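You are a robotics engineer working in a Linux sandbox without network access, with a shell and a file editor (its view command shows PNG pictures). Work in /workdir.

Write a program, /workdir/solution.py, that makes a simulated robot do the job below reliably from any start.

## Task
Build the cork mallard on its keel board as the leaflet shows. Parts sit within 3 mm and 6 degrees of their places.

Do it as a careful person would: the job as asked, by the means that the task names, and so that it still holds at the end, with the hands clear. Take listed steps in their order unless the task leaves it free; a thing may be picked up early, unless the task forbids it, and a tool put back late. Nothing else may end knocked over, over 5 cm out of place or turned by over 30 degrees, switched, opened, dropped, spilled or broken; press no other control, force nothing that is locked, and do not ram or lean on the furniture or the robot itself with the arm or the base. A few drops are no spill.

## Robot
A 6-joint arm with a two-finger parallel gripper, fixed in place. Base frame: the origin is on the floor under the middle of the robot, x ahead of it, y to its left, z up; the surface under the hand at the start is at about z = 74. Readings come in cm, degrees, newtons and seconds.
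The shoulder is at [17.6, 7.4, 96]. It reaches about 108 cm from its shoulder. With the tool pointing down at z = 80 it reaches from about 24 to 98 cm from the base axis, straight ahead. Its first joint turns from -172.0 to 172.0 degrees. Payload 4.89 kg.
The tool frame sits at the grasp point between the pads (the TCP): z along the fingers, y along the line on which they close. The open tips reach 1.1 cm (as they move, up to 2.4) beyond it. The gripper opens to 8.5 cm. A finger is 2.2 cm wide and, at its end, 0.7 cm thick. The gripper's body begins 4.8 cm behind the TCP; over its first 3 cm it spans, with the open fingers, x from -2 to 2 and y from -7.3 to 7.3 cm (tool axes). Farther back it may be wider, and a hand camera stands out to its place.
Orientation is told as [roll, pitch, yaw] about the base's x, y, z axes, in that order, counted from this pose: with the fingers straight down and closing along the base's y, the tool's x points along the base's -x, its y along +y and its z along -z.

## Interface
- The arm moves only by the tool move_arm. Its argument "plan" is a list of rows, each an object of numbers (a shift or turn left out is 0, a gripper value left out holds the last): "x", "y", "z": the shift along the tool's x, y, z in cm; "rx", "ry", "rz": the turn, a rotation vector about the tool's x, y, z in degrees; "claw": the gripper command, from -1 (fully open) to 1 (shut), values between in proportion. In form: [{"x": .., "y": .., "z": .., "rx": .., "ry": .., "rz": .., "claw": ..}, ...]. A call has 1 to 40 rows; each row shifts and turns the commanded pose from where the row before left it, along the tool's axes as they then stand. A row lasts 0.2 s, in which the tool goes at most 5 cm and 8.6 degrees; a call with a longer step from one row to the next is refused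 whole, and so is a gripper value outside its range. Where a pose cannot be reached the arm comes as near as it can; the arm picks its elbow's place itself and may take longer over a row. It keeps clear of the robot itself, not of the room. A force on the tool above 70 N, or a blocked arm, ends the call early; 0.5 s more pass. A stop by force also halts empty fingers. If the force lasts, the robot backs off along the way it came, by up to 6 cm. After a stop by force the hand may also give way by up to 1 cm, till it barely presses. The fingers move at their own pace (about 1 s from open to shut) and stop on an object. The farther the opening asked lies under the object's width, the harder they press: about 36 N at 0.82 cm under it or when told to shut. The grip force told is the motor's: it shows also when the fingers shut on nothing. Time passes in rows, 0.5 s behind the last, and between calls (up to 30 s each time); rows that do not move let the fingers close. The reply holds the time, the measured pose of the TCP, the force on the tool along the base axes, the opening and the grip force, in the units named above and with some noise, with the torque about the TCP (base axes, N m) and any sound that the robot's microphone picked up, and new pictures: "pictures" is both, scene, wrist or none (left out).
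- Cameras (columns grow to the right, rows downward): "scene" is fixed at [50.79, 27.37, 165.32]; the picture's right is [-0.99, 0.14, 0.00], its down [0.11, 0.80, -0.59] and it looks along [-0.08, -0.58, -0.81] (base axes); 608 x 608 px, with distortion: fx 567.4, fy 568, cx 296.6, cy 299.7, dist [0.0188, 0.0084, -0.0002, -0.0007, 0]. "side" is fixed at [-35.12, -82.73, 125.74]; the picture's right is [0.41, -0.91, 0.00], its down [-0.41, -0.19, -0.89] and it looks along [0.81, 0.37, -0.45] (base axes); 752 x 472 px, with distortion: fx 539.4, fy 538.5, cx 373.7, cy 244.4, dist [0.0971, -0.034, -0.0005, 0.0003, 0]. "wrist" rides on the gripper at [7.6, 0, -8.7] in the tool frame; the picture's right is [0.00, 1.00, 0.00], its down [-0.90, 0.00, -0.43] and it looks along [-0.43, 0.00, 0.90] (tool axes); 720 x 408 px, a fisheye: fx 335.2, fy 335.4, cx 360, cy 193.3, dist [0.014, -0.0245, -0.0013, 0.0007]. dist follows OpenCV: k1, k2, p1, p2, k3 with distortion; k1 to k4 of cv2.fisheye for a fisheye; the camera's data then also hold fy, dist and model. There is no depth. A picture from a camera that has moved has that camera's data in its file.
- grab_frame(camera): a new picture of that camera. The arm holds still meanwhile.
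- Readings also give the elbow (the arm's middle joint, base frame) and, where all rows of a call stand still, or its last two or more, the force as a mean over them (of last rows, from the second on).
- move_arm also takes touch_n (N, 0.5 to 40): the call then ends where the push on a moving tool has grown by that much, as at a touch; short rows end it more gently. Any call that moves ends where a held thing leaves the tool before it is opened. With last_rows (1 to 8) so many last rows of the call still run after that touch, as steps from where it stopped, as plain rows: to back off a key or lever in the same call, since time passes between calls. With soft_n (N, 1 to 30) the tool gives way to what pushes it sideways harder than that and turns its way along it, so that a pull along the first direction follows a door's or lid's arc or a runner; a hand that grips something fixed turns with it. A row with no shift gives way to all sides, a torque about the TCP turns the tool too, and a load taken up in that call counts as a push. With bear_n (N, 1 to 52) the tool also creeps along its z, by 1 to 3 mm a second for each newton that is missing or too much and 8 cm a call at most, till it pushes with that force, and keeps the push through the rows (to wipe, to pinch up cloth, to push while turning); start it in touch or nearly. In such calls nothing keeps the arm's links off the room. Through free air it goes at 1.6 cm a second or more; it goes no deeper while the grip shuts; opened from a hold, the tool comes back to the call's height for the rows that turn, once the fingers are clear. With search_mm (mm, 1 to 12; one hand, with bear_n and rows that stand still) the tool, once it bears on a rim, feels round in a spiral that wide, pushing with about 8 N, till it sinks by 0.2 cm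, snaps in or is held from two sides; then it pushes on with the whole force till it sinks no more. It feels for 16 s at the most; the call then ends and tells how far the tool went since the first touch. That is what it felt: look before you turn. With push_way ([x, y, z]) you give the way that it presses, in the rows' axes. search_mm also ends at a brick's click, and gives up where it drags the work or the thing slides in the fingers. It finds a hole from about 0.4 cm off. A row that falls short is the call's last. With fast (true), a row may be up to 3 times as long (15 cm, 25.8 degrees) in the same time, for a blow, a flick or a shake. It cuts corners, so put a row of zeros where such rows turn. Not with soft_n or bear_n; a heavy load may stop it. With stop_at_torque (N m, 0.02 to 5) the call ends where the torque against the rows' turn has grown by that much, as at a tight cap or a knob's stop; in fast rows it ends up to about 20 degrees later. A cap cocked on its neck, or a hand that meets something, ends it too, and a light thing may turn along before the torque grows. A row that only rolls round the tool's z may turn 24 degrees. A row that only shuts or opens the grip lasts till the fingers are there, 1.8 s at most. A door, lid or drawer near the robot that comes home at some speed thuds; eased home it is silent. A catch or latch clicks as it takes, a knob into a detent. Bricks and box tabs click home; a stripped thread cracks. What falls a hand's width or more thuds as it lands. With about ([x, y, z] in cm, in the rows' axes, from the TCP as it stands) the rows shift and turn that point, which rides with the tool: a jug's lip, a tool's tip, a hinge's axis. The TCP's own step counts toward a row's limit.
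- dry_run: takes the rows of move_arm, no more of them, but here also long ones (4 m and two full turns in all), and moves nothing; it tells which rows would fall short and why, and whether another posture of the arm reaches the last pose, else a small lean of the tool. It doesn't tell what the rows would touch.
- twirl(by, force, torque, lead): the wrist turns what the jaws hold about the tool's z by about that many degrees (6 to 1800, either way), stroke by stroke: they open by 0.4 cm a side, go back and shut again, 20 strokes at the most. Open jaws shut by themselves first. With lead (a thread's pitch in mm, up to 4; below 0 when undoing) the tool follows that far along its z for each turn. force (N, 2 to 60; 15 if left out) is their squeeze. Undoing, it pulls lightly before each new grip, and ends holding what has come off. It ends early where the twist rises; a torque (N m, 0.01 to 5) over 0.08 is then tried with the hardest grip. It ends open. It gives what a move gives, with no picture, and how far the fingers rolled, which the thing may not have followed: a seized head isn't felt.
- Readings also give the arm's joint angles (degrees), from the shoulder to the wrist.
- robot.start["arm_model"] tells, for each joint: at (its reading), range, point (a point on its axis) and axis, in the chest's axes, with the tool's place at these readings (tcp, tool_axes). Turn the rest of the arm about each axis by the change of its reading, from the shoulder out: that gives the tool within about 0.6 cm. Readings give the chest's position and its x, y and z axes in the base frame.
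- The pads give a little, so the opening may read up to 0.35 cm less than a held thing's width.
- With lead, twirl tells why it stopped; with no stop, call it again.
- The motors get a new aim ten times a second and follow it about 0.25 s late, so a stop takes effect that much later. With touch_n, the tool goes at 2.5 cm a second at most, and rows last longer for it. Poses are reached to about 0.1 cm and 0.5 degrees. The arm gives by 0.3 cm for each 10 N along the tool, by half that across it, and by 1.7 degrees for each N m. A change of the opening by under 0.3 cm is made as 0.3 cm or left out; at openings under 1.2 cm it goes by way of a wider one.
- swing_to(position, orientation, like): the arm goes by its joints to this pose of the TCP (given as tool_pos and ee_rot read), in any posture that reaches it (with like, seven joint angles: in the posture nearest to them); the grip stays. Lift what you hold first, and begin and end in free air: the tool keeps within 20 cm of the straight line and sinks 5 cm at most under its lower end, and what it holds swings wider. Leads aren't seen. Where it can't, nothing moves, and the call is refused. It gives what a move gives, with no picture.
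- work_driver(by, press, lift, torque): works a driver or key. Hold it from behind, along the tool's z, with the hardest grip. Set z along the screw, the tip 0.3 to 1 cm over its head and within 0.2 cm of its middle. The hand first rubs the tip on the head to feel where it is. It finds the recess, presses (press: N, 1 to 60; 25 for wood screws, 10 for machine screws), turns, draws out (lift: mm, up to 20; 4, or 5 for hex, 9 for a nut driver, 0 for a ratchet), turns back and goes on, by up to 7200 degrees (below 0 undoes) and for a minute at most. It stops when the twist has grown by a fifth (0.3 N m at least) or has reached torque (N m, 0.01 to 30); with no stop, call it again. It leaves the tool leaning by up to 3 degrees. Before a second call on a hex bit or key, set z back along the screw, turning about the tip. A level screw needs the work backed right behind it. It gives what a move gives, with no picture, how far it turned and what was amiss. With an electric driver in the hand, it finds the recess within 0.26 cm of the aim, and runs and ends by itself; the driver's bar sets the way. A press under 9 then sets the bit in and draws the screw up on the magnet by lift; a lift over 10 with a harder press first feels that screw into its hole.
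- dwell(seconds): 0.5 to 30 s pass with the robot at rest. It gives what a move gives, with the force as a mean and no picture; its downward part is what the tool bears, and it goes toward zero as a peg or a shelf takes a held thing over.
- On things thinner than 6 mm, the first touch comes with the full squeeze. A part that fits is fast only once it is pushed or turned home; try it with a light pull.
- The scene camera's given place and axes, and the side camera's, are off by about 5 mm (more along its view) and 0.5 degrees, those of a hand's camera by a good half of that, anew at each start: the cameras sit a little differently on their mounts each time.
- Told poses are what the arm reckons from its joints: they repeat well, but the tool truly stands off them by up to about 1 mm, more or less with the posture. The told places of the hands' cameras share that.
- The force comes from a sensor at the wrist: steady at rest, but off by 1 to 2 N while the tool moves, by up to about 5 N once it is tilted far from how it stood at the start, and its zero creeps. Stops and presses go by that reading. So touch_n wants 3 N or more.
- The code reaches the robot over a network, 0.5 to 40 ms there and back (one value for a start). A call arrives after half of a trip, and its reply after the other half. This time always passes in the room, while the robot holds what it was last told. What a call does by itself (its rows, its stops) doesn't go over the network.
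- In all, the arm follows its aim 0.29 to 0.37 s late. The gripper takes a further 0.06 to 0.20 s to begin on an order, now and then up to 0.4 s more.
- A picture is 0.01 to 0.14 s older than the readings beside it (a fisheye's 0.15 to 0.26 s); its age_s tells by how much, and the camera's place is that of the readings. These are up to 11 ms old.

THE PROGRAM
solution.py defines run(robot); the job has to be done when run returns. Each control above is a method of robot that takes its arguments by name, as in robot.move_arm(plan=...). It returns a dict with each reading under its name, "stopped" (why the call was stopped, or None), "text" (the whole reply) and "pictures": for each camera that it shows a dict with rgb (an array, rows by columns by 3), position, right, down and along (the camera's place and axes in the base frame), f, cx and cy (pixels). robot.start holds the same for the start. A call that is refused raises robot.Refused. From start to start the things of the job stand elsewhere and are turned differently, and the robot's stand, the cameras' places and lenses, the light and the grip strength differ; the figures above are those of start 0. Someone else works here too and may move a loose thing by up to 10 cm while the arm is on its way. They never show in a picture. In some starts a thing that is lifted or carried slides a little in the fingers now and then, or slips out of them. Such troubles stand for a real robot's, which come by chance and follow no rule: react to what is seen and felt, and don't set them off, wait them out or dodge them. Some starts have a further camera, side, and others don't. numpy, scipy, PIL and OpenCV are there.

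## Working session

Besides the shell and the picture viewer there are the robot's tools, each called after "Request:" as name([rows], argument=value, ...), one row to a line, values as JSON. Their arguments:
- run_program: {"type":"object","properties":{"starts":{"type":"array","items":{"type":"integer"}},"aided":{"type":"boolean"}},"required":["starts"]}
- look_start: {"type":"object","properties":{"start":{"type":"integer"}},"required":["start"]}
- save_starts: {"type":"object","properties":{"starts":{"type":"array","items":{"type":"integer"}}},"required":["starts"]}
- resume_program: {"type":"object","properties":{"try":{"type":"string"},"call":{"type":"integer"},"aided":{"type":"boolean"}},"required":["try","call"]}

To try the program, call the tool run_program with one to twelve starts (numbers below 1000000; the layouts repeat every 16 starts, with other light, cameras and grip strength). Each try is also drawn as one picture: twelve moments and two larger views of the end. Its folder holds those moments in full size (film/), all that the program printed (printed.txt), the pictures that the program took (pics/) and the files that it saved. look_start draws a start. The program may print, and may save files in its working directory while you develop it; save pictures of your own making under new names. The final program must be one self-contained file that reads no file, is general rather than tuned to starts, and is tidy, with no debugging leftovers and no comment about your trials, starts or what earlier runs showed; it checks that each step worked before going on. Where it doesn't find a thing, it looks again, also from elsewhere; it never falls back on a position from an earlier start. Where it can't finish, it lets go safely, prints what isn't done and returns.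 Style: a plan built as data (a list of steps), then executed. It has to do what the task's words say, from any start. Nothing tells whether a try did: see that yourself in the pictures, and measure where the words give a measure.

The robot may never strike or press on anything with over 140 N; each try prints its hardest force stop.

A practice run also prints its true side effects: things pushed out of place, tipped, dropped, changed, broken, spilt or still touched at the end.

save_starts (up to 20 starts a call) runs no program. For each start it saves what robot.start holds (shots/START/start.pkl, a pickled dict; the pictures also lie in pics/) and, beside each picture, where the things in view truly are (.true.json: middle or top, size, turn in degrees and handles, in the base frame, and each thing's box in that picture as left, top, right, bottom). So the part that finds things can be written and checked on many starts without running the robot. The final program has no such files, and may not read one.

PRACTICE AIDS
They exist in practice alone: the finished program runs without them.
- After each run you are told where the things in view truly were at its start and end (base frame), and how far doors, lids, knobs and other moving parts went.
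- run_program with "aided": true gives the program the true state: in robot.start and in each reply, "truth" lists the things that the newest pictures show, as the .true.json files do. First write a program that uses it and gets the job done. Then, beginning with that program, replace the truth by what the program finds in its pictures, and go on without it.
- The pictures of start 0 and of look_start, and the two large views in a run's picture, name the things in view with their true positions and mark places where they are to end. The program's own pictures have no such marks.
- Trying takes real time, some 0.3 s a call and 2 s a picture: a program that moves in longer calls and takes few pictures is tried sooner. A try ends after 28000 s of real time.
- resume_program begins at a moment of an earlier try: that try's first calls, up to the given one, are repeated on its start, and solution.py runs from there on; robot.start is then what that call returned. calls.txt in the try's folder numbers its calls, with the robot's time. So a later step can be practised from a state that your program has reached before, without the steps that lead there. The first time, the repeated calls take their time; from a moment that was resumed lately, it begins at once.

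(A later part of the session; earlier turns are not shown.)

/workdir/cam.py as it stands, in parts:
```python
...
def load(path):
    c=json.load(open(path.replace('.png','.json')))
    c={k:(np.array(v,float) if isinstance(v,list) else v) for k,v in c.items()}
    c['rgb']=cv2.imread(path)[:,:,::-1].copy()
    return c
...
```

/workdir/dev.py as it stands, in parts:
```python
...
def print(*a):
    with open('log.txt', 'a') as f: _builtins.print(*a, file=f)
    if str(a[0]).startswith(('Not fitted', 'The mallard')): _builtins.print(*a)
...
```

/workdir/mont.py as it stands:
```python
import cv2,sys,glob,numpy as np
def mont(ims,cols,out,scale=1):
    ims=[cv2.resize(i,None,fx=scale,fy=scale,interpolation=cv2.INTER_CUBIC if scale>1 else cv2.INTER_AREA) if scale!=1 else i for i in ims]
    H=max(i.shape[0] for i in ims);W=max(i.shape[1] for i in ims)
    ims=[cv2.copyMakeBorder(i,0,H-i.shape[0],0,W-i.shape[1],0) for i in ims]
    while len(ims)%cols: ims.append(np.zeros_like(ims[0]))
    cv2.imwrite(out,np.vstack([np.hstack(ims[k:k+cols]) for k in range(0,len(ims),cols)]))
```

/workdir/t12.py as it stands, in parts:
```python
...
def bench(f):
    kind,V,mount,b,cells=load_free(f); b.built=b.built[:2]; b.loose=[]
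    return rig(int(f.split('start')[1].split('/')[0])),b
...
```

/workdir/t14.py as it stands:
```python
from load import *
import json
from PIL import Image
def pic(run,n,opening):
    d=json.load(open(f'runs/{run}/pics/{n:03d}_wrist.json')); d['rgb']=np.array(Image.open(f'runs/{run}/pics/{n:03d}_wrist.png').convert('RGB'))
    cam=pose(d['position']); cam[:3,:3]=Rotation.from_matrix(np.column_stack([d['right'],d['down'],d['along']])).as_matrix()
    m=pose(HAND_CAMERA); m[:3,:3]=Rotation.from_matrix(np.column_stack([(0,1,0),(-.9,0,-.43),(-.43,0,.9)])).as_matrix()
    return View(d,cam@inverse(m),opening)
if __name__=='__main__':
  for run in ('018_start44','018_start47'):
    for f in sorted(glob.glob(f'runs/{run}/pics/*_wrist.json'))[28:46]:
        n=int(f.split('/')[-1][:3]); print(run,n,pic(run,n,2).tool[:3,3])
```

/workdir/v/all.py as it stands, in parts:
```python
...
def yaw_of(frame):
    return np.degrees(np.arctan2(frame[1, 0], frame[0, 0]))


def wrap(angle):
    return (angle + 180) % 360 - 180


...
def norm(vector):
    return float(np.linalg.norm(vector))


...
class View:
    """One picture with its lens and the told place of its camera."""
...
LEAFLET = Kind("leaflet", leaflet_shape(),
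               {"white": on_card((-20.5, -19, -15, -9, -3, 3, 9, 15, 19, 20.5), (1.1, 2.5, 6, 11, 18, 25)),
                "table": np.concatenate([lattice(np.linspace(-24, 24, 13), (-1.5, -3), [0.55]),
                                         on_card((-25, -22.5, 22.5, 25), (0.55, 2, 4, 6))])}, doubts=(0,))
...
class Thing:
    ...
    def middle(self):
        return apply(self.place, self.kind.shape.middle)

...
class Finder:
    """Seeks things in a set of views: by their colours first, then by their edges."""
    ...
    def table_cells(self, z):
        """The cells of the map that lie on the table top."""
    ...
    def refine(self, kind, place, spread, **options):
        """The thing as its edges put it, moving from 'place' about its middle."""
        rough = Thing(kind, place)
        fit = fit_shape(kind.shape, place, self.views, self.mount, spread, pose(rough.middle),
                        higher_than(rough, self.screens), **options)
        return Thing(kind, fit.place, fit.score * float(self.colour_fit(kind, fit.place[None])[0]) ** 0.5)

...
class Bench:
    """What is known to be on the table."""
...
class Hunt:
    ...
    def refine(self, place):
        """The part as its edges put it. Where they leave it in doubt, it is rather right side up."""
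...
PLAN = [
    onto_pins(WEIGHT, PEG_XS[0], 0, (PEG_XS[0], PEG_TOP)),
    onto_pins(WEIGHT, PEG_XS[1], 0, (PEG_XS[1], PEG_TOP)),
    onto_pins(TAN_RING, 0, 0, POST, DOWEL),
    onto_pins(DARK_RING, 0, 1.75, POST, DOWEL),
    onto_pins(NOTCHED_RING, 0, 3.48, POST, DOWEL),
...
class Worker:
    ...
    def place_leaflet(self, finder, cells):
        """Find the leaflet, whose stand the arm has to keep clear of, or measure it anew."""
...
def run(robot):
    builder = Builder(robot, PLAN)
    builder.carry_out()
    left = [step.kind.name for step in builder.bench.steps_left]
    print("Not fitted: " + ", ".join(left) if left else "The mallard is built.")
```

View /workdir/v/m.png

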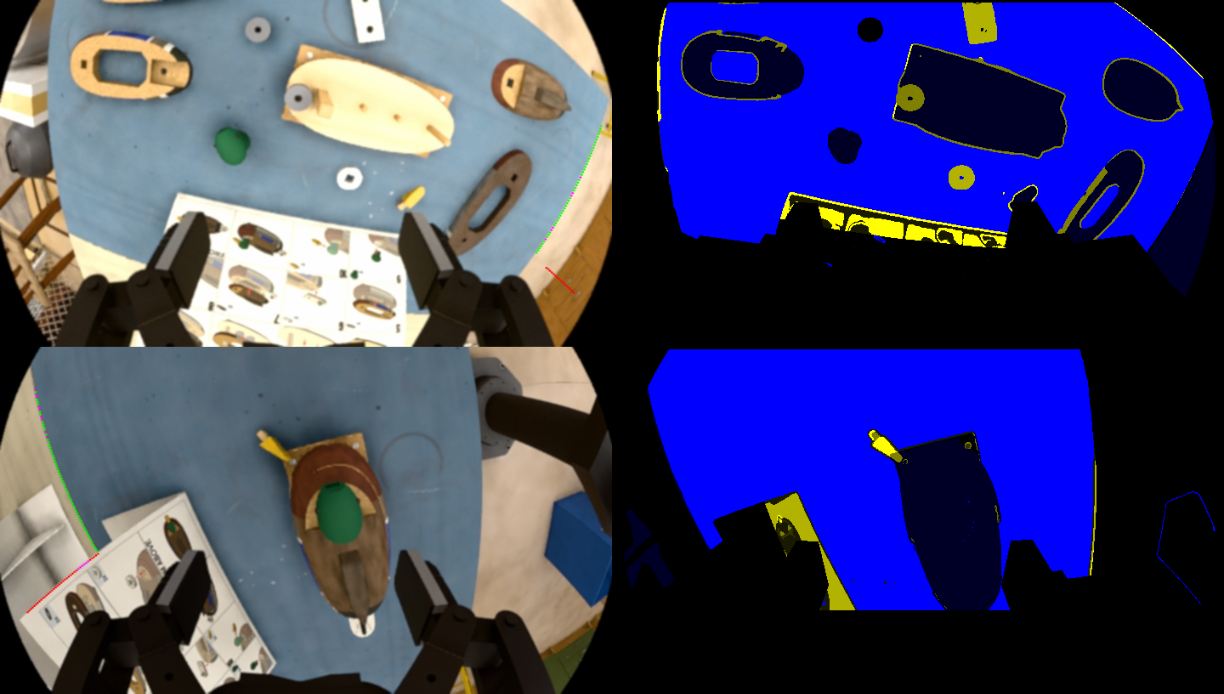

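```bash
cd /workdir && cat > t18.py <<'EOF'
from load import *
import json,re
from PIL import Image
from t14 import pic
def scene(run):
    f=sorted(glob.glob(f'runs/{run}/pics/*_scene.json'))[-1]
    d=json.load(open(f)); d['rgb']=np.array(Image.open(f[:-4]+'png').convert('RGB')); return View(d)
def wrist(run,count=8):
    N=[int(f.split('/')[-1][:3]) for f in sorted(glob.glob(f'runs/{run}/pics/*_wrist.json'))][1:count+1]
    return [pic(run,n,0 if k==7 else 8.5) for k,n in enumerate(N)]
def truth(layout,name):
    for f in glob.glob(f'shots/{layout}/pics/*.true.json'):
        d=json.load(open(f)); d=d if isinstance(d,list) else d.get('things',d)
        for t in d:
            if t['name']==name: return t
RUNS=[os.path.basename(r) for r in sorted(glob.glob('runs/01[6-9]_*')+glob.glob('runs/02[2-9]_*')) if os.path.exists(r+'/pics/001_scene.json')]
seen=set(); RUNS=[r for r in RUNS if not (r.split('_')[1] in seen or seen.add(r.split('_')[1]))]
class W(Worker):
    def __init__(s): s.bench=Bench(PLAN); s.mount=np.zeros(6)
def miss(run,things):
    t=truth(int(run.split('start')[1])%16,'leaflet')
    if not things: return 'none'
    if t is None: return f'?{things[0].middle[:2]}'
    return f"{norm(things[0].middle[:2]-t['centre'][:2]):5.1f}/{wrap(yaw_of(things[0].place)-t['yaw']):4.0f}"
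def one(run):
    w=W(); out=[]
    f=Finder([scene(run)],w.mount); cells=f.table_cells(74); w.place_leaflet(f,cells); out.append(miss(run,w.bench.leaflet))
    V=wrist(run); f=Finder(V[:3],w.mount); cells=f.table_cells(74); w.place_leaflet(f,cells); out.append(miss(run,w.bench.leaflet))
    w.place_leaflet(Finder(V,w.mount),cells); out.append(miss(run,w.bench.leaflet))
    q=Finder(V,w.mount).refine(LEAFLET,w.bench.leaflet[0].place,(2,2,0,0,0,3)).quality if w.bench.leaflet else 0
    return run[4:].replace('start','')+' '+' '.join(out)+f' q{q:.2f}'
if __name__=='__main__':
    from multiprocessing import Pool
    R=Pool(2).map(one,RUNS)
    for a,b in zip(R[::2],R[1::2]+['']): print(f'{a:50s}|{b}')
EOF
time python t18.py
```

```text
11 ?[ 78.75 -60.59] ?[ 79.79 -59.39] ?[ 79.79 -59.39] q0.38|12 none ?[52.44 -4.71] ?[52.44 -4.71] q0.38
13 none none ?[ 78.34 -69.9 ] q0.66               |14 ?[ 71.44 -80.46] ?[ 70.6  -80.06] ?[ 70.8  -80.22] q0.70
15 ?[ 74.76 -66.77] ?[ 74.36 -66.66] ?[ 74.36 -66.66] q0.39|32 ?[ 74.79 -65.95] ?[ 77.17 -66.66] ?[ 77.13 -66.61] q0.65
33 ?[ 82.29 -68.08] ?[ 82.19 -67.84] ?[ 82.21 -67.84] q0.86|34 ?[ 77.19 -75.3 ] ?[ 75.19 -74.22] ?[ 75.2  -74.26] q0.68
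35 ?[ 90.26 -61.06] ?[ 89.85 -59.65] ?[ 89.66 -59.77] q0.75|36 ?[ 65.22 -86.18] ?[ 64.42 -89.05] ?[ 64.5  -88.98] q0.56
37 ?[ 81.01 -69.84] ?[ 80.2  -70.25] ?[ 80.34 -70.32] q0.55|38 ?[ 91.83 -69.56] ?[ 90.86 -67.54] ?[ 90.85 -67.55] q0.61
39 ?[ 79.2  -72.23] ?[ 78.22 -70.49] ?[ 77.96 -70.32] q0.69|40 ?[ 79.02 -60.46] ?[ 76.17 -59.62] ?[ 76.63 -59.35] q0.57
41 ?[ 78.65 -69.97] ?[ 78.11 -68.65] ?[ 78.3  -68.63] q0.73|42 none none ?[ 81.76 -65.58] q0.54
43 ?[ 80.25 -57.98] ?[ 79.83 -58.74] ?[ 79.77 -58.71] q0.71|44 ?[ 83.13 -65.52] ?[ 83.57 -66.14] ?[ 83.47 -66.13] q0.77
45 ?[ 77.86 -70.76] ?[ 78.13 -69.65] ?[ 78.3  -69.86] q0.61|46 none none ?[ 70.14 -80.63] q0.45
47 ?[ 73.68 -66.71] ?[ 75.57 -67.05] ?[ 75.69 -67.15] q0.75|52 none ?[113.46 -20.16] ?[112.31 -19.05] q0.51
53 ?[ 81.28 -70.27] ?[ 80.49 -70.19] ?[ 80.5  -70.18] q0.85|54 ?[ 91.51 -65.79] ?[ 90.   -66.86] ?[ 90.02 -66.89] q0.79
55 ?[ 76.19 -69.13] ?[ 77.74 -70.53] ?[ 77.75 -70.66] q0.63|56 ?[ 75.97 -59.48] ?[ 76.46 -59.64] ?[ 76.85 -59.24] q0.53
57 ?[ 79.9 -68.4] ?[ 78.09 -68.95] ?[ 78.21 -69.16] q0.73|58 ?[ 82.03 -65.51] ?[ 82.52 -66.01] ?[ 82.58 -66.06] q0.80
59 ?[ 79.4  -59.62] ?[ 79.41 -58.91] ?[ 79.53 -59.13] q0.60|60 ?[ 83.6  -66.08] ?[ 83.93 -66.02] ?[ 83.92 -66.01] q0.66
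61 ?[ 79.11 -70.25] ?[ 78.82 -70.25] ?[ 78.82 -70.25] q0.43|62 ?[ 70.49 -80.52] ?[ 70.12 -79.96] ?[ 70.52 -80.5 ] q0.45
63 ?[ 74.18 -68.37] ?[ 75.28 -67.14] ?[ 75.22 -67.02] q0.61|64 ?[ 76.42 -65.39] ?[ 76.46 -66.6 ] ?[ 76.48 -66.72] q0.66
65 ?[ 82.18 -68.25] ?[ 81.97 -68.06] ?[ 81.94 -68.04] q0.55|66 none ?[109.29  -3.54] ?[109.29  -3.54] q0.42
67 ?[ 90.34 -57.58] ?[ 89.35 -59.4 ] ?[ 89.41 -59.17] q0.50|69 ?[ 80.05 -71.52] ?[ 80.12 -69.93] ?[ 80.77 -70.45] q0.42
73 ?[  70.19 -112.22] ?[  70.19 -112.22] ?[  70.19 -112.22] q0.09|75 ?[ 80.33 -59.31] ?[ 79.63 -59.17] ?[ 79.8  -59.25] q0.55
real	0m24.109s
user	0m38.684s
sys	0m3.478s
```

```bash
cd /workdir && ls && wc -l src/*.py solution.py && cat t18.py && grep -n "leaflet\|LEAFLET\|STAND" src/*.py
```

```text
ba.py
cam.py
col.py
dev.py
drop.py
e1.py
e2.py
e3.py
ed.py
g1.py
h1.py
hz.py
lab.py
lib0.py
load.py
m.py
m1.py
m2.py
m3.py
m4.py
m5.py
meas.py
mk.sh
mkshim.py
mont.py
mount0.npy
old
p1.py
pics
proto.py
rep.py
rep2.py
runs
shapefit.py
shim.py
shots
solution.py
src
start0
survey.py
t1.py
t10.py
t11.py
t12.py
t13.py
t14.py
t15.py
t16.py
t17.py
t18.py
t2.py
t3.py
t4.py
t5.py
t6.py
t7.py
t8.py
t9.py
unused.py
v
   517 src/a_vision.py
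   259 src/b_parts.py
   145 src/d_find.py
   140 src/e_arm.py
   203 src/f_bench.py
   103 src/f_hunt.py
    36 src/g_plan.py
   199 src/h_choose.py
   181 src/i_work.py
   355 src/j_build.py
  2138 solution.py
  4276 total
from load import *
import json,re
from PIL import Image
from t14 import pic
def scene(run):
    f=sorted(glob.glob(f'runs/{run}/pics/*_scene.json'))[-1]
    d=json.load(open(f)); d['rgb']=np.array(Image.open(f[:-4]+'png').convert('RGB')); return View(d)
def wrist(run,count=8):
    N=[int(f.split('/')[-1][:3]) for f in sorted(glob.glob(f'runs/{run}/pics/*_wrist.json'))][1:count+1]
    return [pic(run,n,0 if k==7 else 8.5) for k,n in enumerate(N)]
def truth(layout,name):
    for f in glob.glob(f'shots/{layout}/pics/*.true.json'):
        d=json.load(open(f)); d=d if isinstance(d,list) else d.get('things',d)
        for t in d:
            if t['name']==name: return t
RUNS=[os.path.basename(r) for r in sorted(glob.glob('runs/01[6-9]_*')+glob.glob('runs/02[2-9]_*')) if os.path.exists(r+'/pics/001_scene.json')]
seen=set(); RUNS=[r for r in RUNS if not (r.split('_')[1] in seen or seen.add(r.split('_')[1]))]
class W(Worker):
    def __init__(s): s.bench=Bench(PLAN); s.mount=np.zeros(6)
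def miss(run,things):
    t=truth(int(run.split('start')[1])%16,'leaflet')
    if not things: return 'none'
    if t is None: return f'?{things[0].middle[:2]}'
    return f"{norm(things[0].middle[:2]-t['centre'][:2]):5.1f}/{wrap(yaw_of(things[0].place)-t['yaw']):4.0f}"
def one(run):
    w=W(); out=[]
    f=Finder([scene(run)],w.mount); cells=f.table_cells(74); w.place_leaflet(f,cells); out.append(miss(run,w.bench.leaflet))
    V=wrist(run); f=Finder(V[:3],w.mount); cells=f.table_cells(74); w.place_leaflet(f,cells); out.append(miss(run,w.bench.leaflet))
    w.place_leaflet(Finder(V,w.mount),cells); out.append(miss(run,w.bench.leaflet))
    q=Finder(V,w.mount).refine(LEAFLET,w.bench.leaflet[0].place,(2,2,0,0,0,3)).quality if w.bench.leaflet else 0
    return run[4:].replace('start','')+' '+' '.join(out)+f' q{q:.2f}'
if __name__=='__main__':
    from multiprocessing import Pool
    R=Pool(2).map(one,RUNS)
    for a,b in zip(R[::2],R[1::2]+['']): print(f'{a:50s}|{b}')
src/a_vision.py:1:"""Builds the cork mallard on its keel board, part by part as the leaflet shows.
src/b_parts.py:9:LEAFLET_SPAN = (0.55, 26.64)  # the heights of its lower and upper edge
src/b_parts.py:31:    """Points of the leaflet, which leans back on its stand."""
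src/b_parts.py:35:def leaflet_shape():
src/b_parts.py:36:    card = np.concatenate([on_card((-21, 21), LEAFLET_SPAN, behind) for behind in (0, 0.1)])
src/b_parts.py:41:    return Shape(*[Solid(np.concatenate([on_card(xs, LEAFLET_SPAN), lattice(xs, (0, 19.5), [0])]))
src/b_parts.py:179:LEAFLET = Kind("leaflet", leaflet_shape(),
src/b_parts.py:183:STAND = Kind("leaflet's stand", stand_shape())
src/f_bench.py:27:        self.leaflet, self.built, self.loose = [], [], []
src/f_bench.py:31:        return self.leaflet + self.built
src/f_bench.py:77:        """The share of the points that the duck or the leaflet hides from the eye."""
src/i_work.py:95:        """Find the table, the leaflet, the keel board and the parts."""
src/i_work.py:99:        self.place_leaflet(finder, cells)
src/i_work.py:108:            self.place_leaflet(finder, bench.cells)
src/i_work.py:113:                self.place_leaflet(Finder(views, self.mount), bench.cells)
src/i_work.py:118:    def place_leaflet(self, finder, cells):
src/i_work.py:119:        """Find the leaflet, whose stand the arm has to keep clear of, or measure it anew."""
src/i_work.py:120:        if self.bench.leaflet:
src/i_work.py:121:            finds = [finder.refine(LEAFLET, self.bench.leaflet[0].place, (2, 2, 0, 0, 0, 3), reaches=self.WIDE_REACHES)]
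src/i_work.py:123:            finds = finder.search(LEAFLET, self.bench.top + LEAFLET.shape.low[2], distances_from(cells) < 20, most=4)
src/i_work.py:125:            self.bench.leaflet = [Thing(STAND, finds[0].place)]
```

```bash
cd /workdir && cat src/i_work.py
```

```text
# ---------------------------------------------------------------- moving about and looking

class Trouble(Exception):
    """A try at something went wrong."""


class Worker:
    """Moves the hand clear of things, looks about, and keeps the bench's list up to date."""

    SURVEY_HEIGHT = 32.0
    # Places to look from (ahead, to the left, heading), counted from the keel board as seen from the base.
    SURVEYS = [[(-10, 25, -12), (-10, 0, 0), (-10, -25, 12)], [(4, -30, 70), (2, 0, 150), (4, 30, -70), (-24, 0, 0)]]
    WIDE_REACHES = (24, 16, 10, 6, 4, 3, 2, 2)

    def __init__(self, robot, plan):
        self.robot = robot
        self.arm = Arm(robot)
        self.bench = Bench(plan)
        self.mount = np.zeros(6)
        self.load = None

    def room(self):
        return Room(self.arm, self.bench, [self.load.part] if self.load else [])

    def move(self, *targets, **options):
        """As Arm.move, and watching that the load stays in the fingers."""
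        arrived = self.arm.move(*targets, **options)
        self.watch_load()
        return arrived

    def watch_load(self):
        stop = self.arm.reading["stopped"] or ""
        if self.load and (self.arm.opening < self.load.width / 2 or "left the tool" in stop):
            self.load.part.place, self.load.part.quality = self.arm.tool @ self.load.hold, 0.0
            self.load = None
            raise Trouble("it slipped from the fingers")

    def travel(self, target):
        stride = 3.0 if self.load else 4.5
        stops = self.room().route(self.arm.aim, target, self.arm.opening, self.load, stride)
        if not self.move(*stops, stride=stride):
            raise Trouble("the arm was stopped on its way")
        self.arm.trim()

    def withdraw(self, distance=LOOK_BACK):
        """Draw the hand back along its fingers."""
        self.move(self.arm.within_reach(backed_off(self.arm.aim, distance)), stride=2.0)

    def look_from(self, tool):
        self.travel(tool)
        self.arm.set_opening(FULL_OPENING)
        return self.arm.view()

    def look_round(self, point, distance, count=3):
        """Views of a point from up to 'count' sides."""
        arm, room, views = self.arm, self.room(), []
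        sideways = unit(np.cross(point - arm.base, EZ))
        spots = [(pose(point, lean * sideways) @ hand_at(0, 0, distance + farther, heading), lean / 15 + farther / 4)
                 for farther in (0, 5, 10, 15) for lean in (0, 15, 30, 45) for heading in range(0, 360, 30)]
        spots = [(tool, cost + 5 * self.bench.hidden([point], apply(tool, HAND_CAMERA)))
                 for tool, cost in spots if arm.reaches(tool)]
        for _ in range(count):
            for tool, _ in sorted(spots, key=lambda spot: spot[1] + arm.turning(spot[0]) / 360):
                if (all(norm(apply(tool, HAND_CAMERA) - view.told[:3, 3]) > 10 for view in views)
                        and room.gap(tool, FULL_OPENING) > 1.2 and room.height(tool, FULL_OPENING) > 3):
                    views.append(self.look_from(tool))
                    break
        if not views:
            raise Trouble("there is no room to look at it")
        return views

    def survey(self, centre, spots):
        """Views of the whole table from above everything on it."""
        outward = np.degrees(np.arctan2(centre[1], centre[0]))
        frame = flat(*centre[:2], self.bench.top + self.SURVEY_HEIGHT, outward)
        tools = [self.arm.within_reach(frame @ hand_at(x, y, 0, heading)) for x, y, heading in spots]
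        if norm(tools[0][:3, 3] - self.arm.aim[:3, 3]) > norm(tools[-1][:3, 3] - self.arm.aim[:3, 3]):
            tools.reverse()
        return [self.look_from(tool) for tool in tools if self.arm.reaches(tool)]

    def finder(self, views):
        return Finder(views, self.mount, self.bench.standing)

    def take_stock(self, views, but=None):
        """Note the parts that stand upright on the table in these views; a doubtful find ousts no listed part."""
        bench, finder = self.bench, self.finder(views)
        cells = distances_from(bench.cells) < 8
        least = {kind: 0.55 if bench.next_part(kind) else 0.35 for kind in bench.wanted if kind is not but}
        bench.take_in([thing for kind in least
                       for thing in best_first(finder.search(kind, bench.top, cells), least[kind])])

    def get_bearings(self):
        """Find the table, the leaflet, the keel board and the parts."""
        bench = self.bench
        finder = Finder([View(self.robot.grab_frame(camera="scene")["pictures"]["scene"])], self.mount)
        cells = finder.table_cells(bench.top)
        self.place_leaflet(finder, cells)
        keel = self.seek_keel(finder, cells)
        centre = keel[:3, 3] if keel is not None else MAP[cells].mean(0) if cells.any() else self.arm.aim[:3, 3]
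        self.move(shifted(self.arm.aim, EZ * max(bench.top + self.SURVEY_HEIGHT - self.arm.aim[2, 3], 0)))
        views = []
        for spots in self.SURVEYS:
            views += self.survey(centre, spots)
            finder = Finder(views, self.mount)
            bench.cells = finder.table_cells(bench.top)
            self.place_leaflet(finder, bench.cells)
            keel = self.seek_keel(finder, bench.cells)
            if keel is not None:
                self.stand_keel(keel)
                views += self.measure_keel(keel)
                self.place_leaflet(Finder(views, self.mount), bench.cells)
                self.take_stock(views)
                return
        raise Trouble("the keel board wasn't found")

    def place_leaflet(self, finder, cells):
        """Find the leaflet, whose stand the arm has to keep clear of, or measure it anew."""
        if self.bench.leaflet:
            finds = [finder.refine(LEAFLET, self.bench.leaflet[0].place, (2, 2, 0, 0, 0, 3), reaches=self.WIDE_REACHES)]
        else:
            finds = finder.search(LEAFLET, self.bench.top + LEAFLET.shape.low[2], distances_from(cells) < 20, most=4)
        if finds and finds[0].quality > 0.4:
            self.bench.leaflet = [Thing(STAND, finds[0].place)]

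    def seek_keel(self, finder, cells):
        finds = finder.search(KEEL, self.bench.top + KEEL_HEIGHT + KEEL.shape.low[2], cells)
        return finds[0].place if finds and finds[0].quality > 0.3 else None

    def stand_keel(self, place):
        self.bench.built = [Thing(CRADLE, place), Thing(KEEL, place)]

    def measure_keel(self, keel):
        """Measure the keel board by sight and by touch, and with it how the hand camera is mounted."""
        arm = self.arm
        choices = [keel @ hand_at(x, 0, z, heading) @ spins((0, 20, -20))
                   for x, z, heading in ((3, 12, 0), (0, 13, 90), (-3, 12, 180), (0, 13, 270))]
        tools = [tool for choice in choices for tool in itertools.islice(filter(arm.reaches, choice), 1)]
        views = [self.look_from(tool) for tool in sorted(tools, key=arm.roll)]
        fit = fit_shape(KEEL.shape, keel, views, self.mount, (1, 1, 1, 0, 0, 3),
                        reaches=self.WIDE_REACHES, mount_spread=0.5)
        if fit.score < 0.6:
            raise Trouble("the keel board wasn't where it was seen")
        keel = fit.place
        self.stand_keel(keel)
        touch = max(keel @ hand_at(np.mean(PEG_XS), 0, tip_reach(0), 0) @ spins((180, 0)), key=arm.reaches)
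        self.travel(backed_off(touch, 10))
        arm.set_opening(0)
        self.move(backed_off(touch, 2.5), stride=2.0)
        touched = not self.move(backed_off(touch, -1.5), stride=0.2, touch_n=4)
        rise = arm.tool[2, 3] - tip_reach(arm.opening) - keel[2, 3]
        self.move(backed_off(touch, 3.5), backed_off(touch, 3.5) @ pose(-2 * EX))
        if not touched or abs(rise) > 1.2:
            raise Trouble("the keel board wasn't felt where it was seen")
        views.append(arm.view())
        fit = fit_shape(KEEL.shape, shifted(keel, rise * EZ), views, fit.mount, (1, 1, 0, 0, 0, 3),
                        reaches=self.WIDE_REACHES[1:], mount_spread=1.0)
        self.mount, self.bench.top = fit.mount, fit.place[2, 3] - KEEL_HEIGHT
        self.stand_keel(fit.place)
        return views

    def check_duck(self):
        """Measure the duck anew by its uppermost large part, and see that the small ones on it are still there."""
        bench = self.bench
        anchor = [thing for thing in bench.built if thing.kind.large][-1]
        views = self.look_round((anchor.middle + bench.built[-1].middle) / 2, 13)
        finder = Finder(views, self.mount, bench.built[bench.built.index(anchor) + 1:])
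        finds = [finder.refine(anchor.kind, anchor.place, (1, 1, 0, 0, 0, 3), reaches=self.WIDE_REACHES[1:])]
        if finds[0].quality < 0.35:
            finds = finder.search(anchor.kind, anchor.heights.min(), cells_near(anchor.middle, 15))
        if not finds or finds[0].quality < 0.35:
            raise Trouble("the duck isn't as it was left")
        if mismatch(anchor.kind, anchor.place, finds[0].place) > 0.2:
            change = finds[0].place @ inverse(anchor.place)
            for thing in bench.built:
                thing.place = change @ thing.place
        while (last := bench.built[-1]) is not anchor:
            if Finder(views, self.mount).refine(last.kind, last.place, (0.15, 0.15, 0, 0, 0, 2)).quality > 0.2:
                break
            bench.lose_last()
```

```bash
cd /workdir && cat src/d_find.py src/f_hunt.py && sed -n 1,50p src/b_parts.py && sed -n 170,190p src/b_parts.py
```

```text
# ---------------------------------------------------------------- finding things

CELL = 0.75
MAP = np.stack(np.meshgrid(*[np.arange(-125, 125, CELL)] * 2, indexing="ij"), -1)


def distances_from(cells):
    return cv2.distanceTransform((~cells).astype(np.uint8), cv2.DIST_L2, 5) * CELL


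def map_index(points):
    index = np.round((points[..., :2] - MAP[0, 0]) / CELL).astype(int)
    return tuple(np.moveaxis(np.clip(index, 0, len(MAP) - 1), -1, 0))


def cells_of(points):
    cells = np.zeros(MAP.shape[:2], bool)
    cells[map_index(points)] = True
    return cells


def cells_near(point, radius):
    return np.linalg.norm(MAP - point[:2], axis=-1) < radius


def higher_than(thing, others):
    return [other for other in others if other.heights.max() > thing.heights.max()]


class Sight:
    """The colours of a view, less what the hand and the screening things hide."""

    def __init__(self, view, mount, screens):
        self.view = view
        self.eye = view.camera(mount)[:3, 3]
        self.to_camera = inverse(view.camera(mount))
        self.ceiling = np.zeros(view.labels.shape, np.float32)
        bodies = [apply(thing.place, solid.skin) for thing in screens for solid in thing.kind.shape.solids]
        bodies += [apply(view.tool, solid.skin) for solid in view.hand]
        for body in sorted(bodies, key=lambda points: points[:, 2].max()):
            self.ceiling[view.region(apply(self.to_camera, body))] = body[:, 2].max()

    def labels_at(self, points):
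        index = self.view.index(apply(self.to_camera, points))
        return np.where(points[..., 2] > self.ceiling[index], self.view.labels[index], UNSEEN)


class Finder:
    """Seeks things in a set of views: by their colours first, then by their edges."""

    def __init__(self, views, mount, screens=()):
        self.views, self.mount, self.screens = views, mount, screens
        self.sights = [Sight(view, mount, screens) for view in views]
        self.chance = np.random.default_rng(0)

    def colour_map(self, colour, cells, z):
        """For the given cells of the map, in what share of the views that colour shows there at height z."""
        labels = np.array([sight.labels_at(at_height(MAP[cells], z)) for sight in self.sights])
        shares = np.zeros(cells.shape, np.float32)
        shares[cells] = likeness(colour)[labels].sum(0) / np.maximum((labels != UNSEEN).sum(0), 1)
        return shares

    def table_cells(self, z):
        """The cells of the map that lie on the table top."""
        blue = (self.colour_map("table", np.ones(MAP.shape[:2], bool), z) > 0.6).astype(np.uint8)
        blue = cv2.morphologyEx(blue, cv2.MORPH_OPEN, np.ones((3, 3)))
        count, patches, sizes, _ = cv2.connectedComponentsWithStats(blue)
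        cells = np.zeros_like(blue)
        if count > 1:
            largest = patches == 1 + sizes[1:, cv2.CC_STAT_AREA].argmax()
            cv2.fillConvexPoly(cells, cv2.convexHull(cv2.findNonZero(largest.astype(np.uint8))), 1)
        return cells > 0

    def colour_fit(self, kind, places):
        """For each place, how well the part shows in its colours there with other colours round it."""
        shape, count = kind.shape, len(kind.marks)
        marks, corners = apply_each(places, kind.marks), apply_each(places, shape.corners)
        right, seen, spilt, beside = np.zeros((4, len(places)))
        for sight in self.sights:
            labels = sight.labels_at(marks)
            right += kind.credits[np.arange(count), labels].sum(1)
            seen += (labels != UNSEEN).sum(1)
            line = unit(marks.mean(1) - sight.eye)
            sideways = unit(np.cross(line, EX))
            ways = circle(1, count=14) @ np.stack([sideways, np.cross(line, sideways)], 1)
            outmost = np.take_along_axis(corners, (ways @ np.swapaxes(corners, 1, 2)).argmax(2)[..., None], 1)
            labels = sight.labels_at(outmost + (0.35 + 0.04 * shape.radius) * ways)
            spilt += kind.credits[0, labels].sum(1)
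            beside += (labels != UNSEEN).sum(1)
        return right / np.maximum(seen + 2, 0.75 * count) * (1 - 0.7 * (spilt + 0.5) / (beside + 1))

    def seeds(self, kind, cells, level):
        """Spots at that level where the part's main colour gathers."""
        size = int(min((kind.shape.high - kind.shape.low)[:2]) / CELL) | 1
        shares = cv2.blur(self.colour_map(next(iter(kind.colours)), cells, level + kind.marks[:, 2].mean()
                                          - kind.shape.low[2]), (size, size))
        stride = 1 + size // 9
        shares, spots = (shares * cells)[::stride, ::stride].ravel(), MAP[::stride, ::stride].reshape(-1, 2)
        best = np.argsort(-shares)[:900]
        return at_height(spots[best[shares[best] > 0.25]], level)

    def climb(self, kind, places):
        """Nudge the places, keeping the best each time, till the colours fit."""
        scale = np.array([1, 1, 0, 0, 0, 0]) * (0.35 + 0.05 * kind.shape.radius) + (0, 0, 0, 0, 0, 7)
        for share in (1.0, 1.0, 0.8, 0.6, 0.4, 0.25):
            copies = np.repeat(places, 10, 0)
            nudges = self.chance.normal(size=(len(copies), 6)) * scale * share
            places = np.concatenate([places, kind.nudged(copies, nudges)])
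            places = places[np.argsort(-self.colour_fit(kind, places))[:8]]
        return places[0]

    def refine(self, kind, place, spread, **options):
        """The thing as its edges put it, moving from 'place' about its middle."""
        rough = Thing(kind, place)
        fit = fit_shape(kind.shape, place, self.views, self.mount, spread, pose(rough.middle),
                        higher_than(rough, self.screens), **options)
        return Thing(kind, fit.place, fit.score * float(self.colour_fit(kind, fit.place[None])[0]) ** 0.5)

    def at_seat(self, kind, seat):
        """The part as it shows at its seat: lying level there, unless the pictures clearly tell otherwise."""
        level = self.refine(kind, seat, (0.15, 0.15, 0, 0, 0, 2))
        free = self.refine(kind, level.place, (0.3, 0.3, 0.3, 2, 2, 3))
        return level if level.quality > 0.75 * free.quality else free

    def search(self, kind, level, cells, most=3):
        """The likeliest finds of a kind standing upright at that level within those cells of the map, best first."""
        seeds = self.seeds(kind, cells, level)
        if not len(seeds):
            return []
        places = pose(seeds) @ (spins(range(0, 360, 15)) @ kind.rests[0])[:, None]
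        if len(seeds) > 250:
            best = np.argsort(-np.max([self.colour_fit(kind, row) for row in places[::3]], 0))[:250]
            seeds, places = seeds[best], places[:, best]
        scores = np.array([self.colour_fit(kind, row) for row in places])
        floor = max(0.2, 0.55 * scores.max())
        finds = []
        while len(finds) < most and scores.max() > floor:
            near = np.linalg.norm(seeds - seeds[scores.max(0).argmax()], axis=1) < 1.5 + 0.4 * kind.shape.radius
            start = self.climb(kind, places[:, near].reshape(-1, 4, 4)[np.argsort(-scores[:, near].ravel())[:16]])
            trials = kind.nudged(start, np.outer(kind.doubts, (0, 0, 0, 0, 0, 1)))
            finds.append(best_first([self.refine(kind, trial, (1, 1, 0, 0, 0, 8)) for trial in trials])[0])
            scores[:, near] = 0
        return best_first(finds)


# ---------------------------------------------------------------- finding a part that has fallen

class Hunt:
    """Seeks a part that may lie any way, in what the views show beyond the things that are known."""

    def __init__(self, kind, views, mount, bench):
        self.kind, self.views, self.mount, self.bench = kind, views, mount, bench
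        self.known = bench.standing + [thing for thing in bench.loose if not thing.lost]
        self.cameras = [inverse(view.camera(mount)) for view in views]
        self.gains = [self.gain_picture(view, camera) for view, camera in zip(views, self.cameras)]
        self.chance = np.random.default_rng(0)

    def gain_picture(self, view, camera):
        """For each pixel, how much better the part explains its colour than what should show there."""
        def region(points):
            return view.region(apply(camera, points))

        own, blue = self.kind.looks[view.labels], likeness("table")[view.labels]
        expected = np.where(region(at_height(MAP[self.bench.cells], self.bench.top)), blue, np.maximum(own, blue))
        for thing in self.known:
            within = np.any([region(apply(thing.place, solid.skin)) for solid in thing.kind.shape.solids], 0)
            within = cv2.dilate(within.astype(np.uint8), np.ones((5, 5))) > 0
            looks = np.minimum(thing.kind.looks[view.labels], own + 0.15)
            expected = np.where(within, np.maximum(expected, looks), expected)
        hand = np.any([region(apply(view.tool, solid.skin)) for solid in view.hand], 0)
        return np.where(hand | (view.labels == UNSEEN), 0, own - expected)

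    def evidence(self, places):
        """For each place, the gain over the part's faces that show there, and how much of them shows."""
        points, normals = self.kind.shape.facets
        gain, area = np.zeros((2, len(places)))
        for view, camera, gains in zip(self.views, self.cameras, self.gains):
            frames = camera @ places
            seen = apply_each(frames, points)
            facing = np.maximum(-np.sum(unit(seen) * (normals @ np.swapaxes(frames[:, :3, :3], 1, 2)), -1), 0)
            gain += np.sum(facing * gains[view.index(seen)], 1)
            area += facing.sum(1)
        return gain, area

    def above_table(self, places, settled=False):
        """The places, raised out of the table; those that are 'settled' are also lowered onto it."""
        sunk = self.bench.top - apply_each(places, self.kind.shape.corners)[..., 2].min(1)
        return pose(np.outer(np.where(settled, sunk, np.maximum(sunk, 0)), EZ)) @ places

    def scatter(self, cells, count=8000):
        """Random places of the part that meet a spot where something unexplained shows in the views."""
        kind, chance = self.kind, self.chance
        spots = np.concatenate([at_height(MAP[cells], self.bench.top + z) for z in np.arange(0.7, 18, 1.2)])
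        shares = np.mean([gains[view.index(apply(camera, spots))]
                          for view, camera, gains in zip(self.views, self.cameras, self.gains)], 0)
        weights = np.maximum(shares - 0.2, 1e-4) ** 3
        spots = spots[chance.choice(len(spots), count, p=weights / weights.sum())]
        resting = chance.random(count) < 0.4
        at_rest = spins(chance.uniform(0, 360, count)) @ chance.choice(kind.rests, count)
        any_way = pose(turn=Rotation.from_quat(chance.normal(size=(count, 4))).as_rotvec(degrees=True))
        turns = np.where(resting[:, None, None], at_rest, any_way)
        anchors = apply_each(turns, chance.choice(kind.shape.facets[0], count)[:, None])[:, 0]
        return self.above_table(pose(spots - anchors) @ turns, resting & (spots[:, 2] < self.bench.top + 4))

    def climb(self, places):
        """Nudge each of the best places toward more gain, and weed out the worse ones as it goes."""
        scale = np.repeat((0.35 + 0.08 * self.kind.shape.radius, 10), 3)
        for count, share in ((300, 1), (200, 1), (140, 0.8), (100, 0.6), (70, 0.5), (50, 0.4), (40, 0.3), (30, 0.2)):
            places = places[np.argsort(-self.evidence(places)[0])[:count]]
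            for _ in range(2):
                nudges = self.chance.normal(size=(6, count, 6)) * share * scale
                copies = np.concatenate([places, self.above_table(self.kind.nudged(places, nudges).reshape(-1, 4, 4))])
                best = self.evidence(copies)[0].reshape(7, count).argmax(0)
                places = copies.reshape(7, count, 4, 4)[best, np.arange(count)]
        return places[np.argsort(-self.evidence(places)[0])]

    def lacks_blot(self, place):
        """Whether the part's main colour shows in every view where, at that place, its dark mark should."""
        labels = [view.labels[view.index(apply(camera @ place, point))] for point in self.kind.blot
                  for view, camera in zip(self.views, self.cameras) if inverse(camera @ place)[2, 3] > point[2]]
        return bool(labels) and self.kind.credits[0, labels].min() > 0.5

    def refine(self, place):
        """The part as its edges put it. Where they leave it in doubt, it is rather right side up."""
        def fit_from(start):
            return fit_shape(shape, start, self.views, self.mount, (1, 1, 1, 8, 8, 8), pose(apply(start, shape.middle)),
                             self.known, (12, 8, 5, 3, 2, 2))

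        shape = self.kind.shape
        fit = fit_from(place)
        if self.lacks_blot(fit.place):
            fit = fit_from(fit.place @ pose(shape.solids[0].points.max(0) * EZ, 180 * EX))
        gain, area = self.evidence(fit.place[None])
        shows = float(np.clip(gain[0] / area[0] / 0.4, 0, 1))
        return Thing(self.kind, fit.place, fit.score * shows ** 0.5 * (1 if fit.place[2, 2] > -0.3 else 0.96))

    def search(self, cells, guess=None):
        """The likeliest finds within those cells of the map, best first."""
        kind, starts = self.kind, []
        flips = kind.nudged(np.eye(4), 180 * np.eye(4, 6, 3)[::-1])
        places = np.concatenate([[guess.place] if guess else np.zeros((0, 4, 4)), self.climb(self.scatter(cells))])
        for place in (places[:, None] @ flips).reshape(-1, 4, 4):
            if (len(starts) < 24 and not (kind.reversible and place[2, 2] < 0)
                    and all(mismatch(kind, place, start) > 0.25 * kind.shape.radius for start in starts)):
                starts.append(place)
        return best_first([self.refine(start) for start in starts])


# ---------------------------------------------------------------- the kit

# Each part has x toward the duck's breast, z up and its underside at z = 0; the keel board has its top there.
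POST_X, DOWEL_X, PEG_XS = 8.0, -8.0, (2.4, -2.6)
POST_TOP, DOWEL_TOP, PEG_TOP = 8.55, 6.06, 1.75
KEEL_HEIGHT = 4.2
LEAFLET_SPAN = (0.55, 26.64)  # the heights of its lower and upper edge


def pin(outline, x, height):
    slim = outline * (1 - 0.13 / np.abs(outline).max())
    return stack((outline + (x, 0), 0), (outline + (x, 0), height - 0.17), (slim + (x, 0), height))


def keel_shape():
    board = stack((egg(0.2, 12.27, 5.3), 0), (egg(0.2, 11.87, 5.0), -0.6))
    return Shape(Solid(board, LIGHT, LIGHT, keep=lambda at: at[:, 2] > -0.01),
                 Solid(pin(oblong(0.69, 0.69), POST_X, POST_TOP), ANY),
                 Solid(pin(circle(0.5), DOWEL_X, DOWEL_TOP), ANY),
                 *[Solid(pin(circle(0.4), x, PEG_TOP), SHADE) for x in PEG_XS])


def cradle_shape():
    return Shape(Solid(block((-11.8, -5.8, -KEEL_HEIGHT), (11.8, 5.8, 0.7 - KEEL_HEIGHT))),
                 Solid(block((-10.5, -4, -KEEL_HEIGHT), (10.5, 4, -0.6))))


def on_card(xs, heights, behind=0.0):
    """Points of the leaflet, which leans back on its stand."""
    return np.array([(x, 0.573 * (z - 0.55) + behind, z) for x in xs for z in heights])


def leaflet_shape():
    card = np.concatenate([on_card((-21, 21), LEAFLET_SPAN, behind) for behind in (0, 0.1)])
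    return Shape(Solid(card, (0.6, 0, 0)))


def stand_shape():
    return Shape(*[Solid(np.concatenate([on_card(xs, LEAFLET_SPAN), lattice(xs, (0, 19.5), [0])]))
                   for xs in itertools.pairwise(np.linspace(-21, 21, 5))])


def underside(mouth):
    return Rim(at_height(mouth[::-1], 0), ANY, ANY, -EZ)


def ring_shape(top, bottom, height, tone, notched=False):
    cavity = oblong(5.7, 2.8, 0.1, 1.4)
                 for grip in grips([(x, wall, 1.0), (x, -wall, 1.0)], width, 0.7, [heading])],
                grips([(x, side * (wall + 0.025 * x - 0.1), 1.0) for x in (-3, 3) for side in (-1, 1)], width, 0.7)
                + face_grips([(x, side * (wall - 0.1 * abs(x)), 0.88) for x in (0, 6, -6) for side in (-1, 1)]
                             + [(10.4, 0, 0.88)], 1.75, 0.7),
                topples=[EZ], rights_from=75)


KEEL = Kind("keel board", keel_shape(), {"pale": stack((egg(0.2, 11.3, 4.6, 24), 0), (egg(0.2, 5.5, 2, 8), 0))})
CRADLE = Kind("cradle", cradle_shape())
LEAFLET = Kind("leaflet", leaflet_shape(),
               {"white": on_card((-20.5, -19, -15, -9, -3, 3, 9, 15, 19, 20.5), (1.1, 2.5, 6, 11, 18, 25)),
                "table": np.concatenate([lattice(np.linspace(-24, 24, 13), (-1.5, -3), [0.55]),
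                                         on_card((-25, -22.5, 22.5, 25), (0.55, 2, 4, 6))])}, doubts=(0,))
STAND = Kind("leaflet's stand", stand_shape())
WEIGHT = Kind("ballast weight", disc_shape(1.7, 1.38, circle(0.45), ANY),
              {"grey": stack((circle(1.3, count=10), 1.2), (circle(1.2, count=6), 0.4))},
              grips([(0, 0, 0.75)], 3.4, 0.5, [0]), face_grips([(0.6, 0, 0.69)], 1.38, 0.6),
              turns=tuple(range(0, 360, 30)), doubts=(0,),
              topples=[EY], rights_from=45, reversible=True)
TAN_RING = ring("tan cork ring", "tan", ring_shape(egg(0.2, 12.99, 5.6), egg(0, 12.2, 5.25), 1.8, WARM), 4.2, 2.8, 0)
DARK_RING = ring("dark cork ring", "brown", ring_shape(egg(0.18, 12.77, 5.51), egg(0.2, 12.95, 5.6), 1.75, ANY),
```

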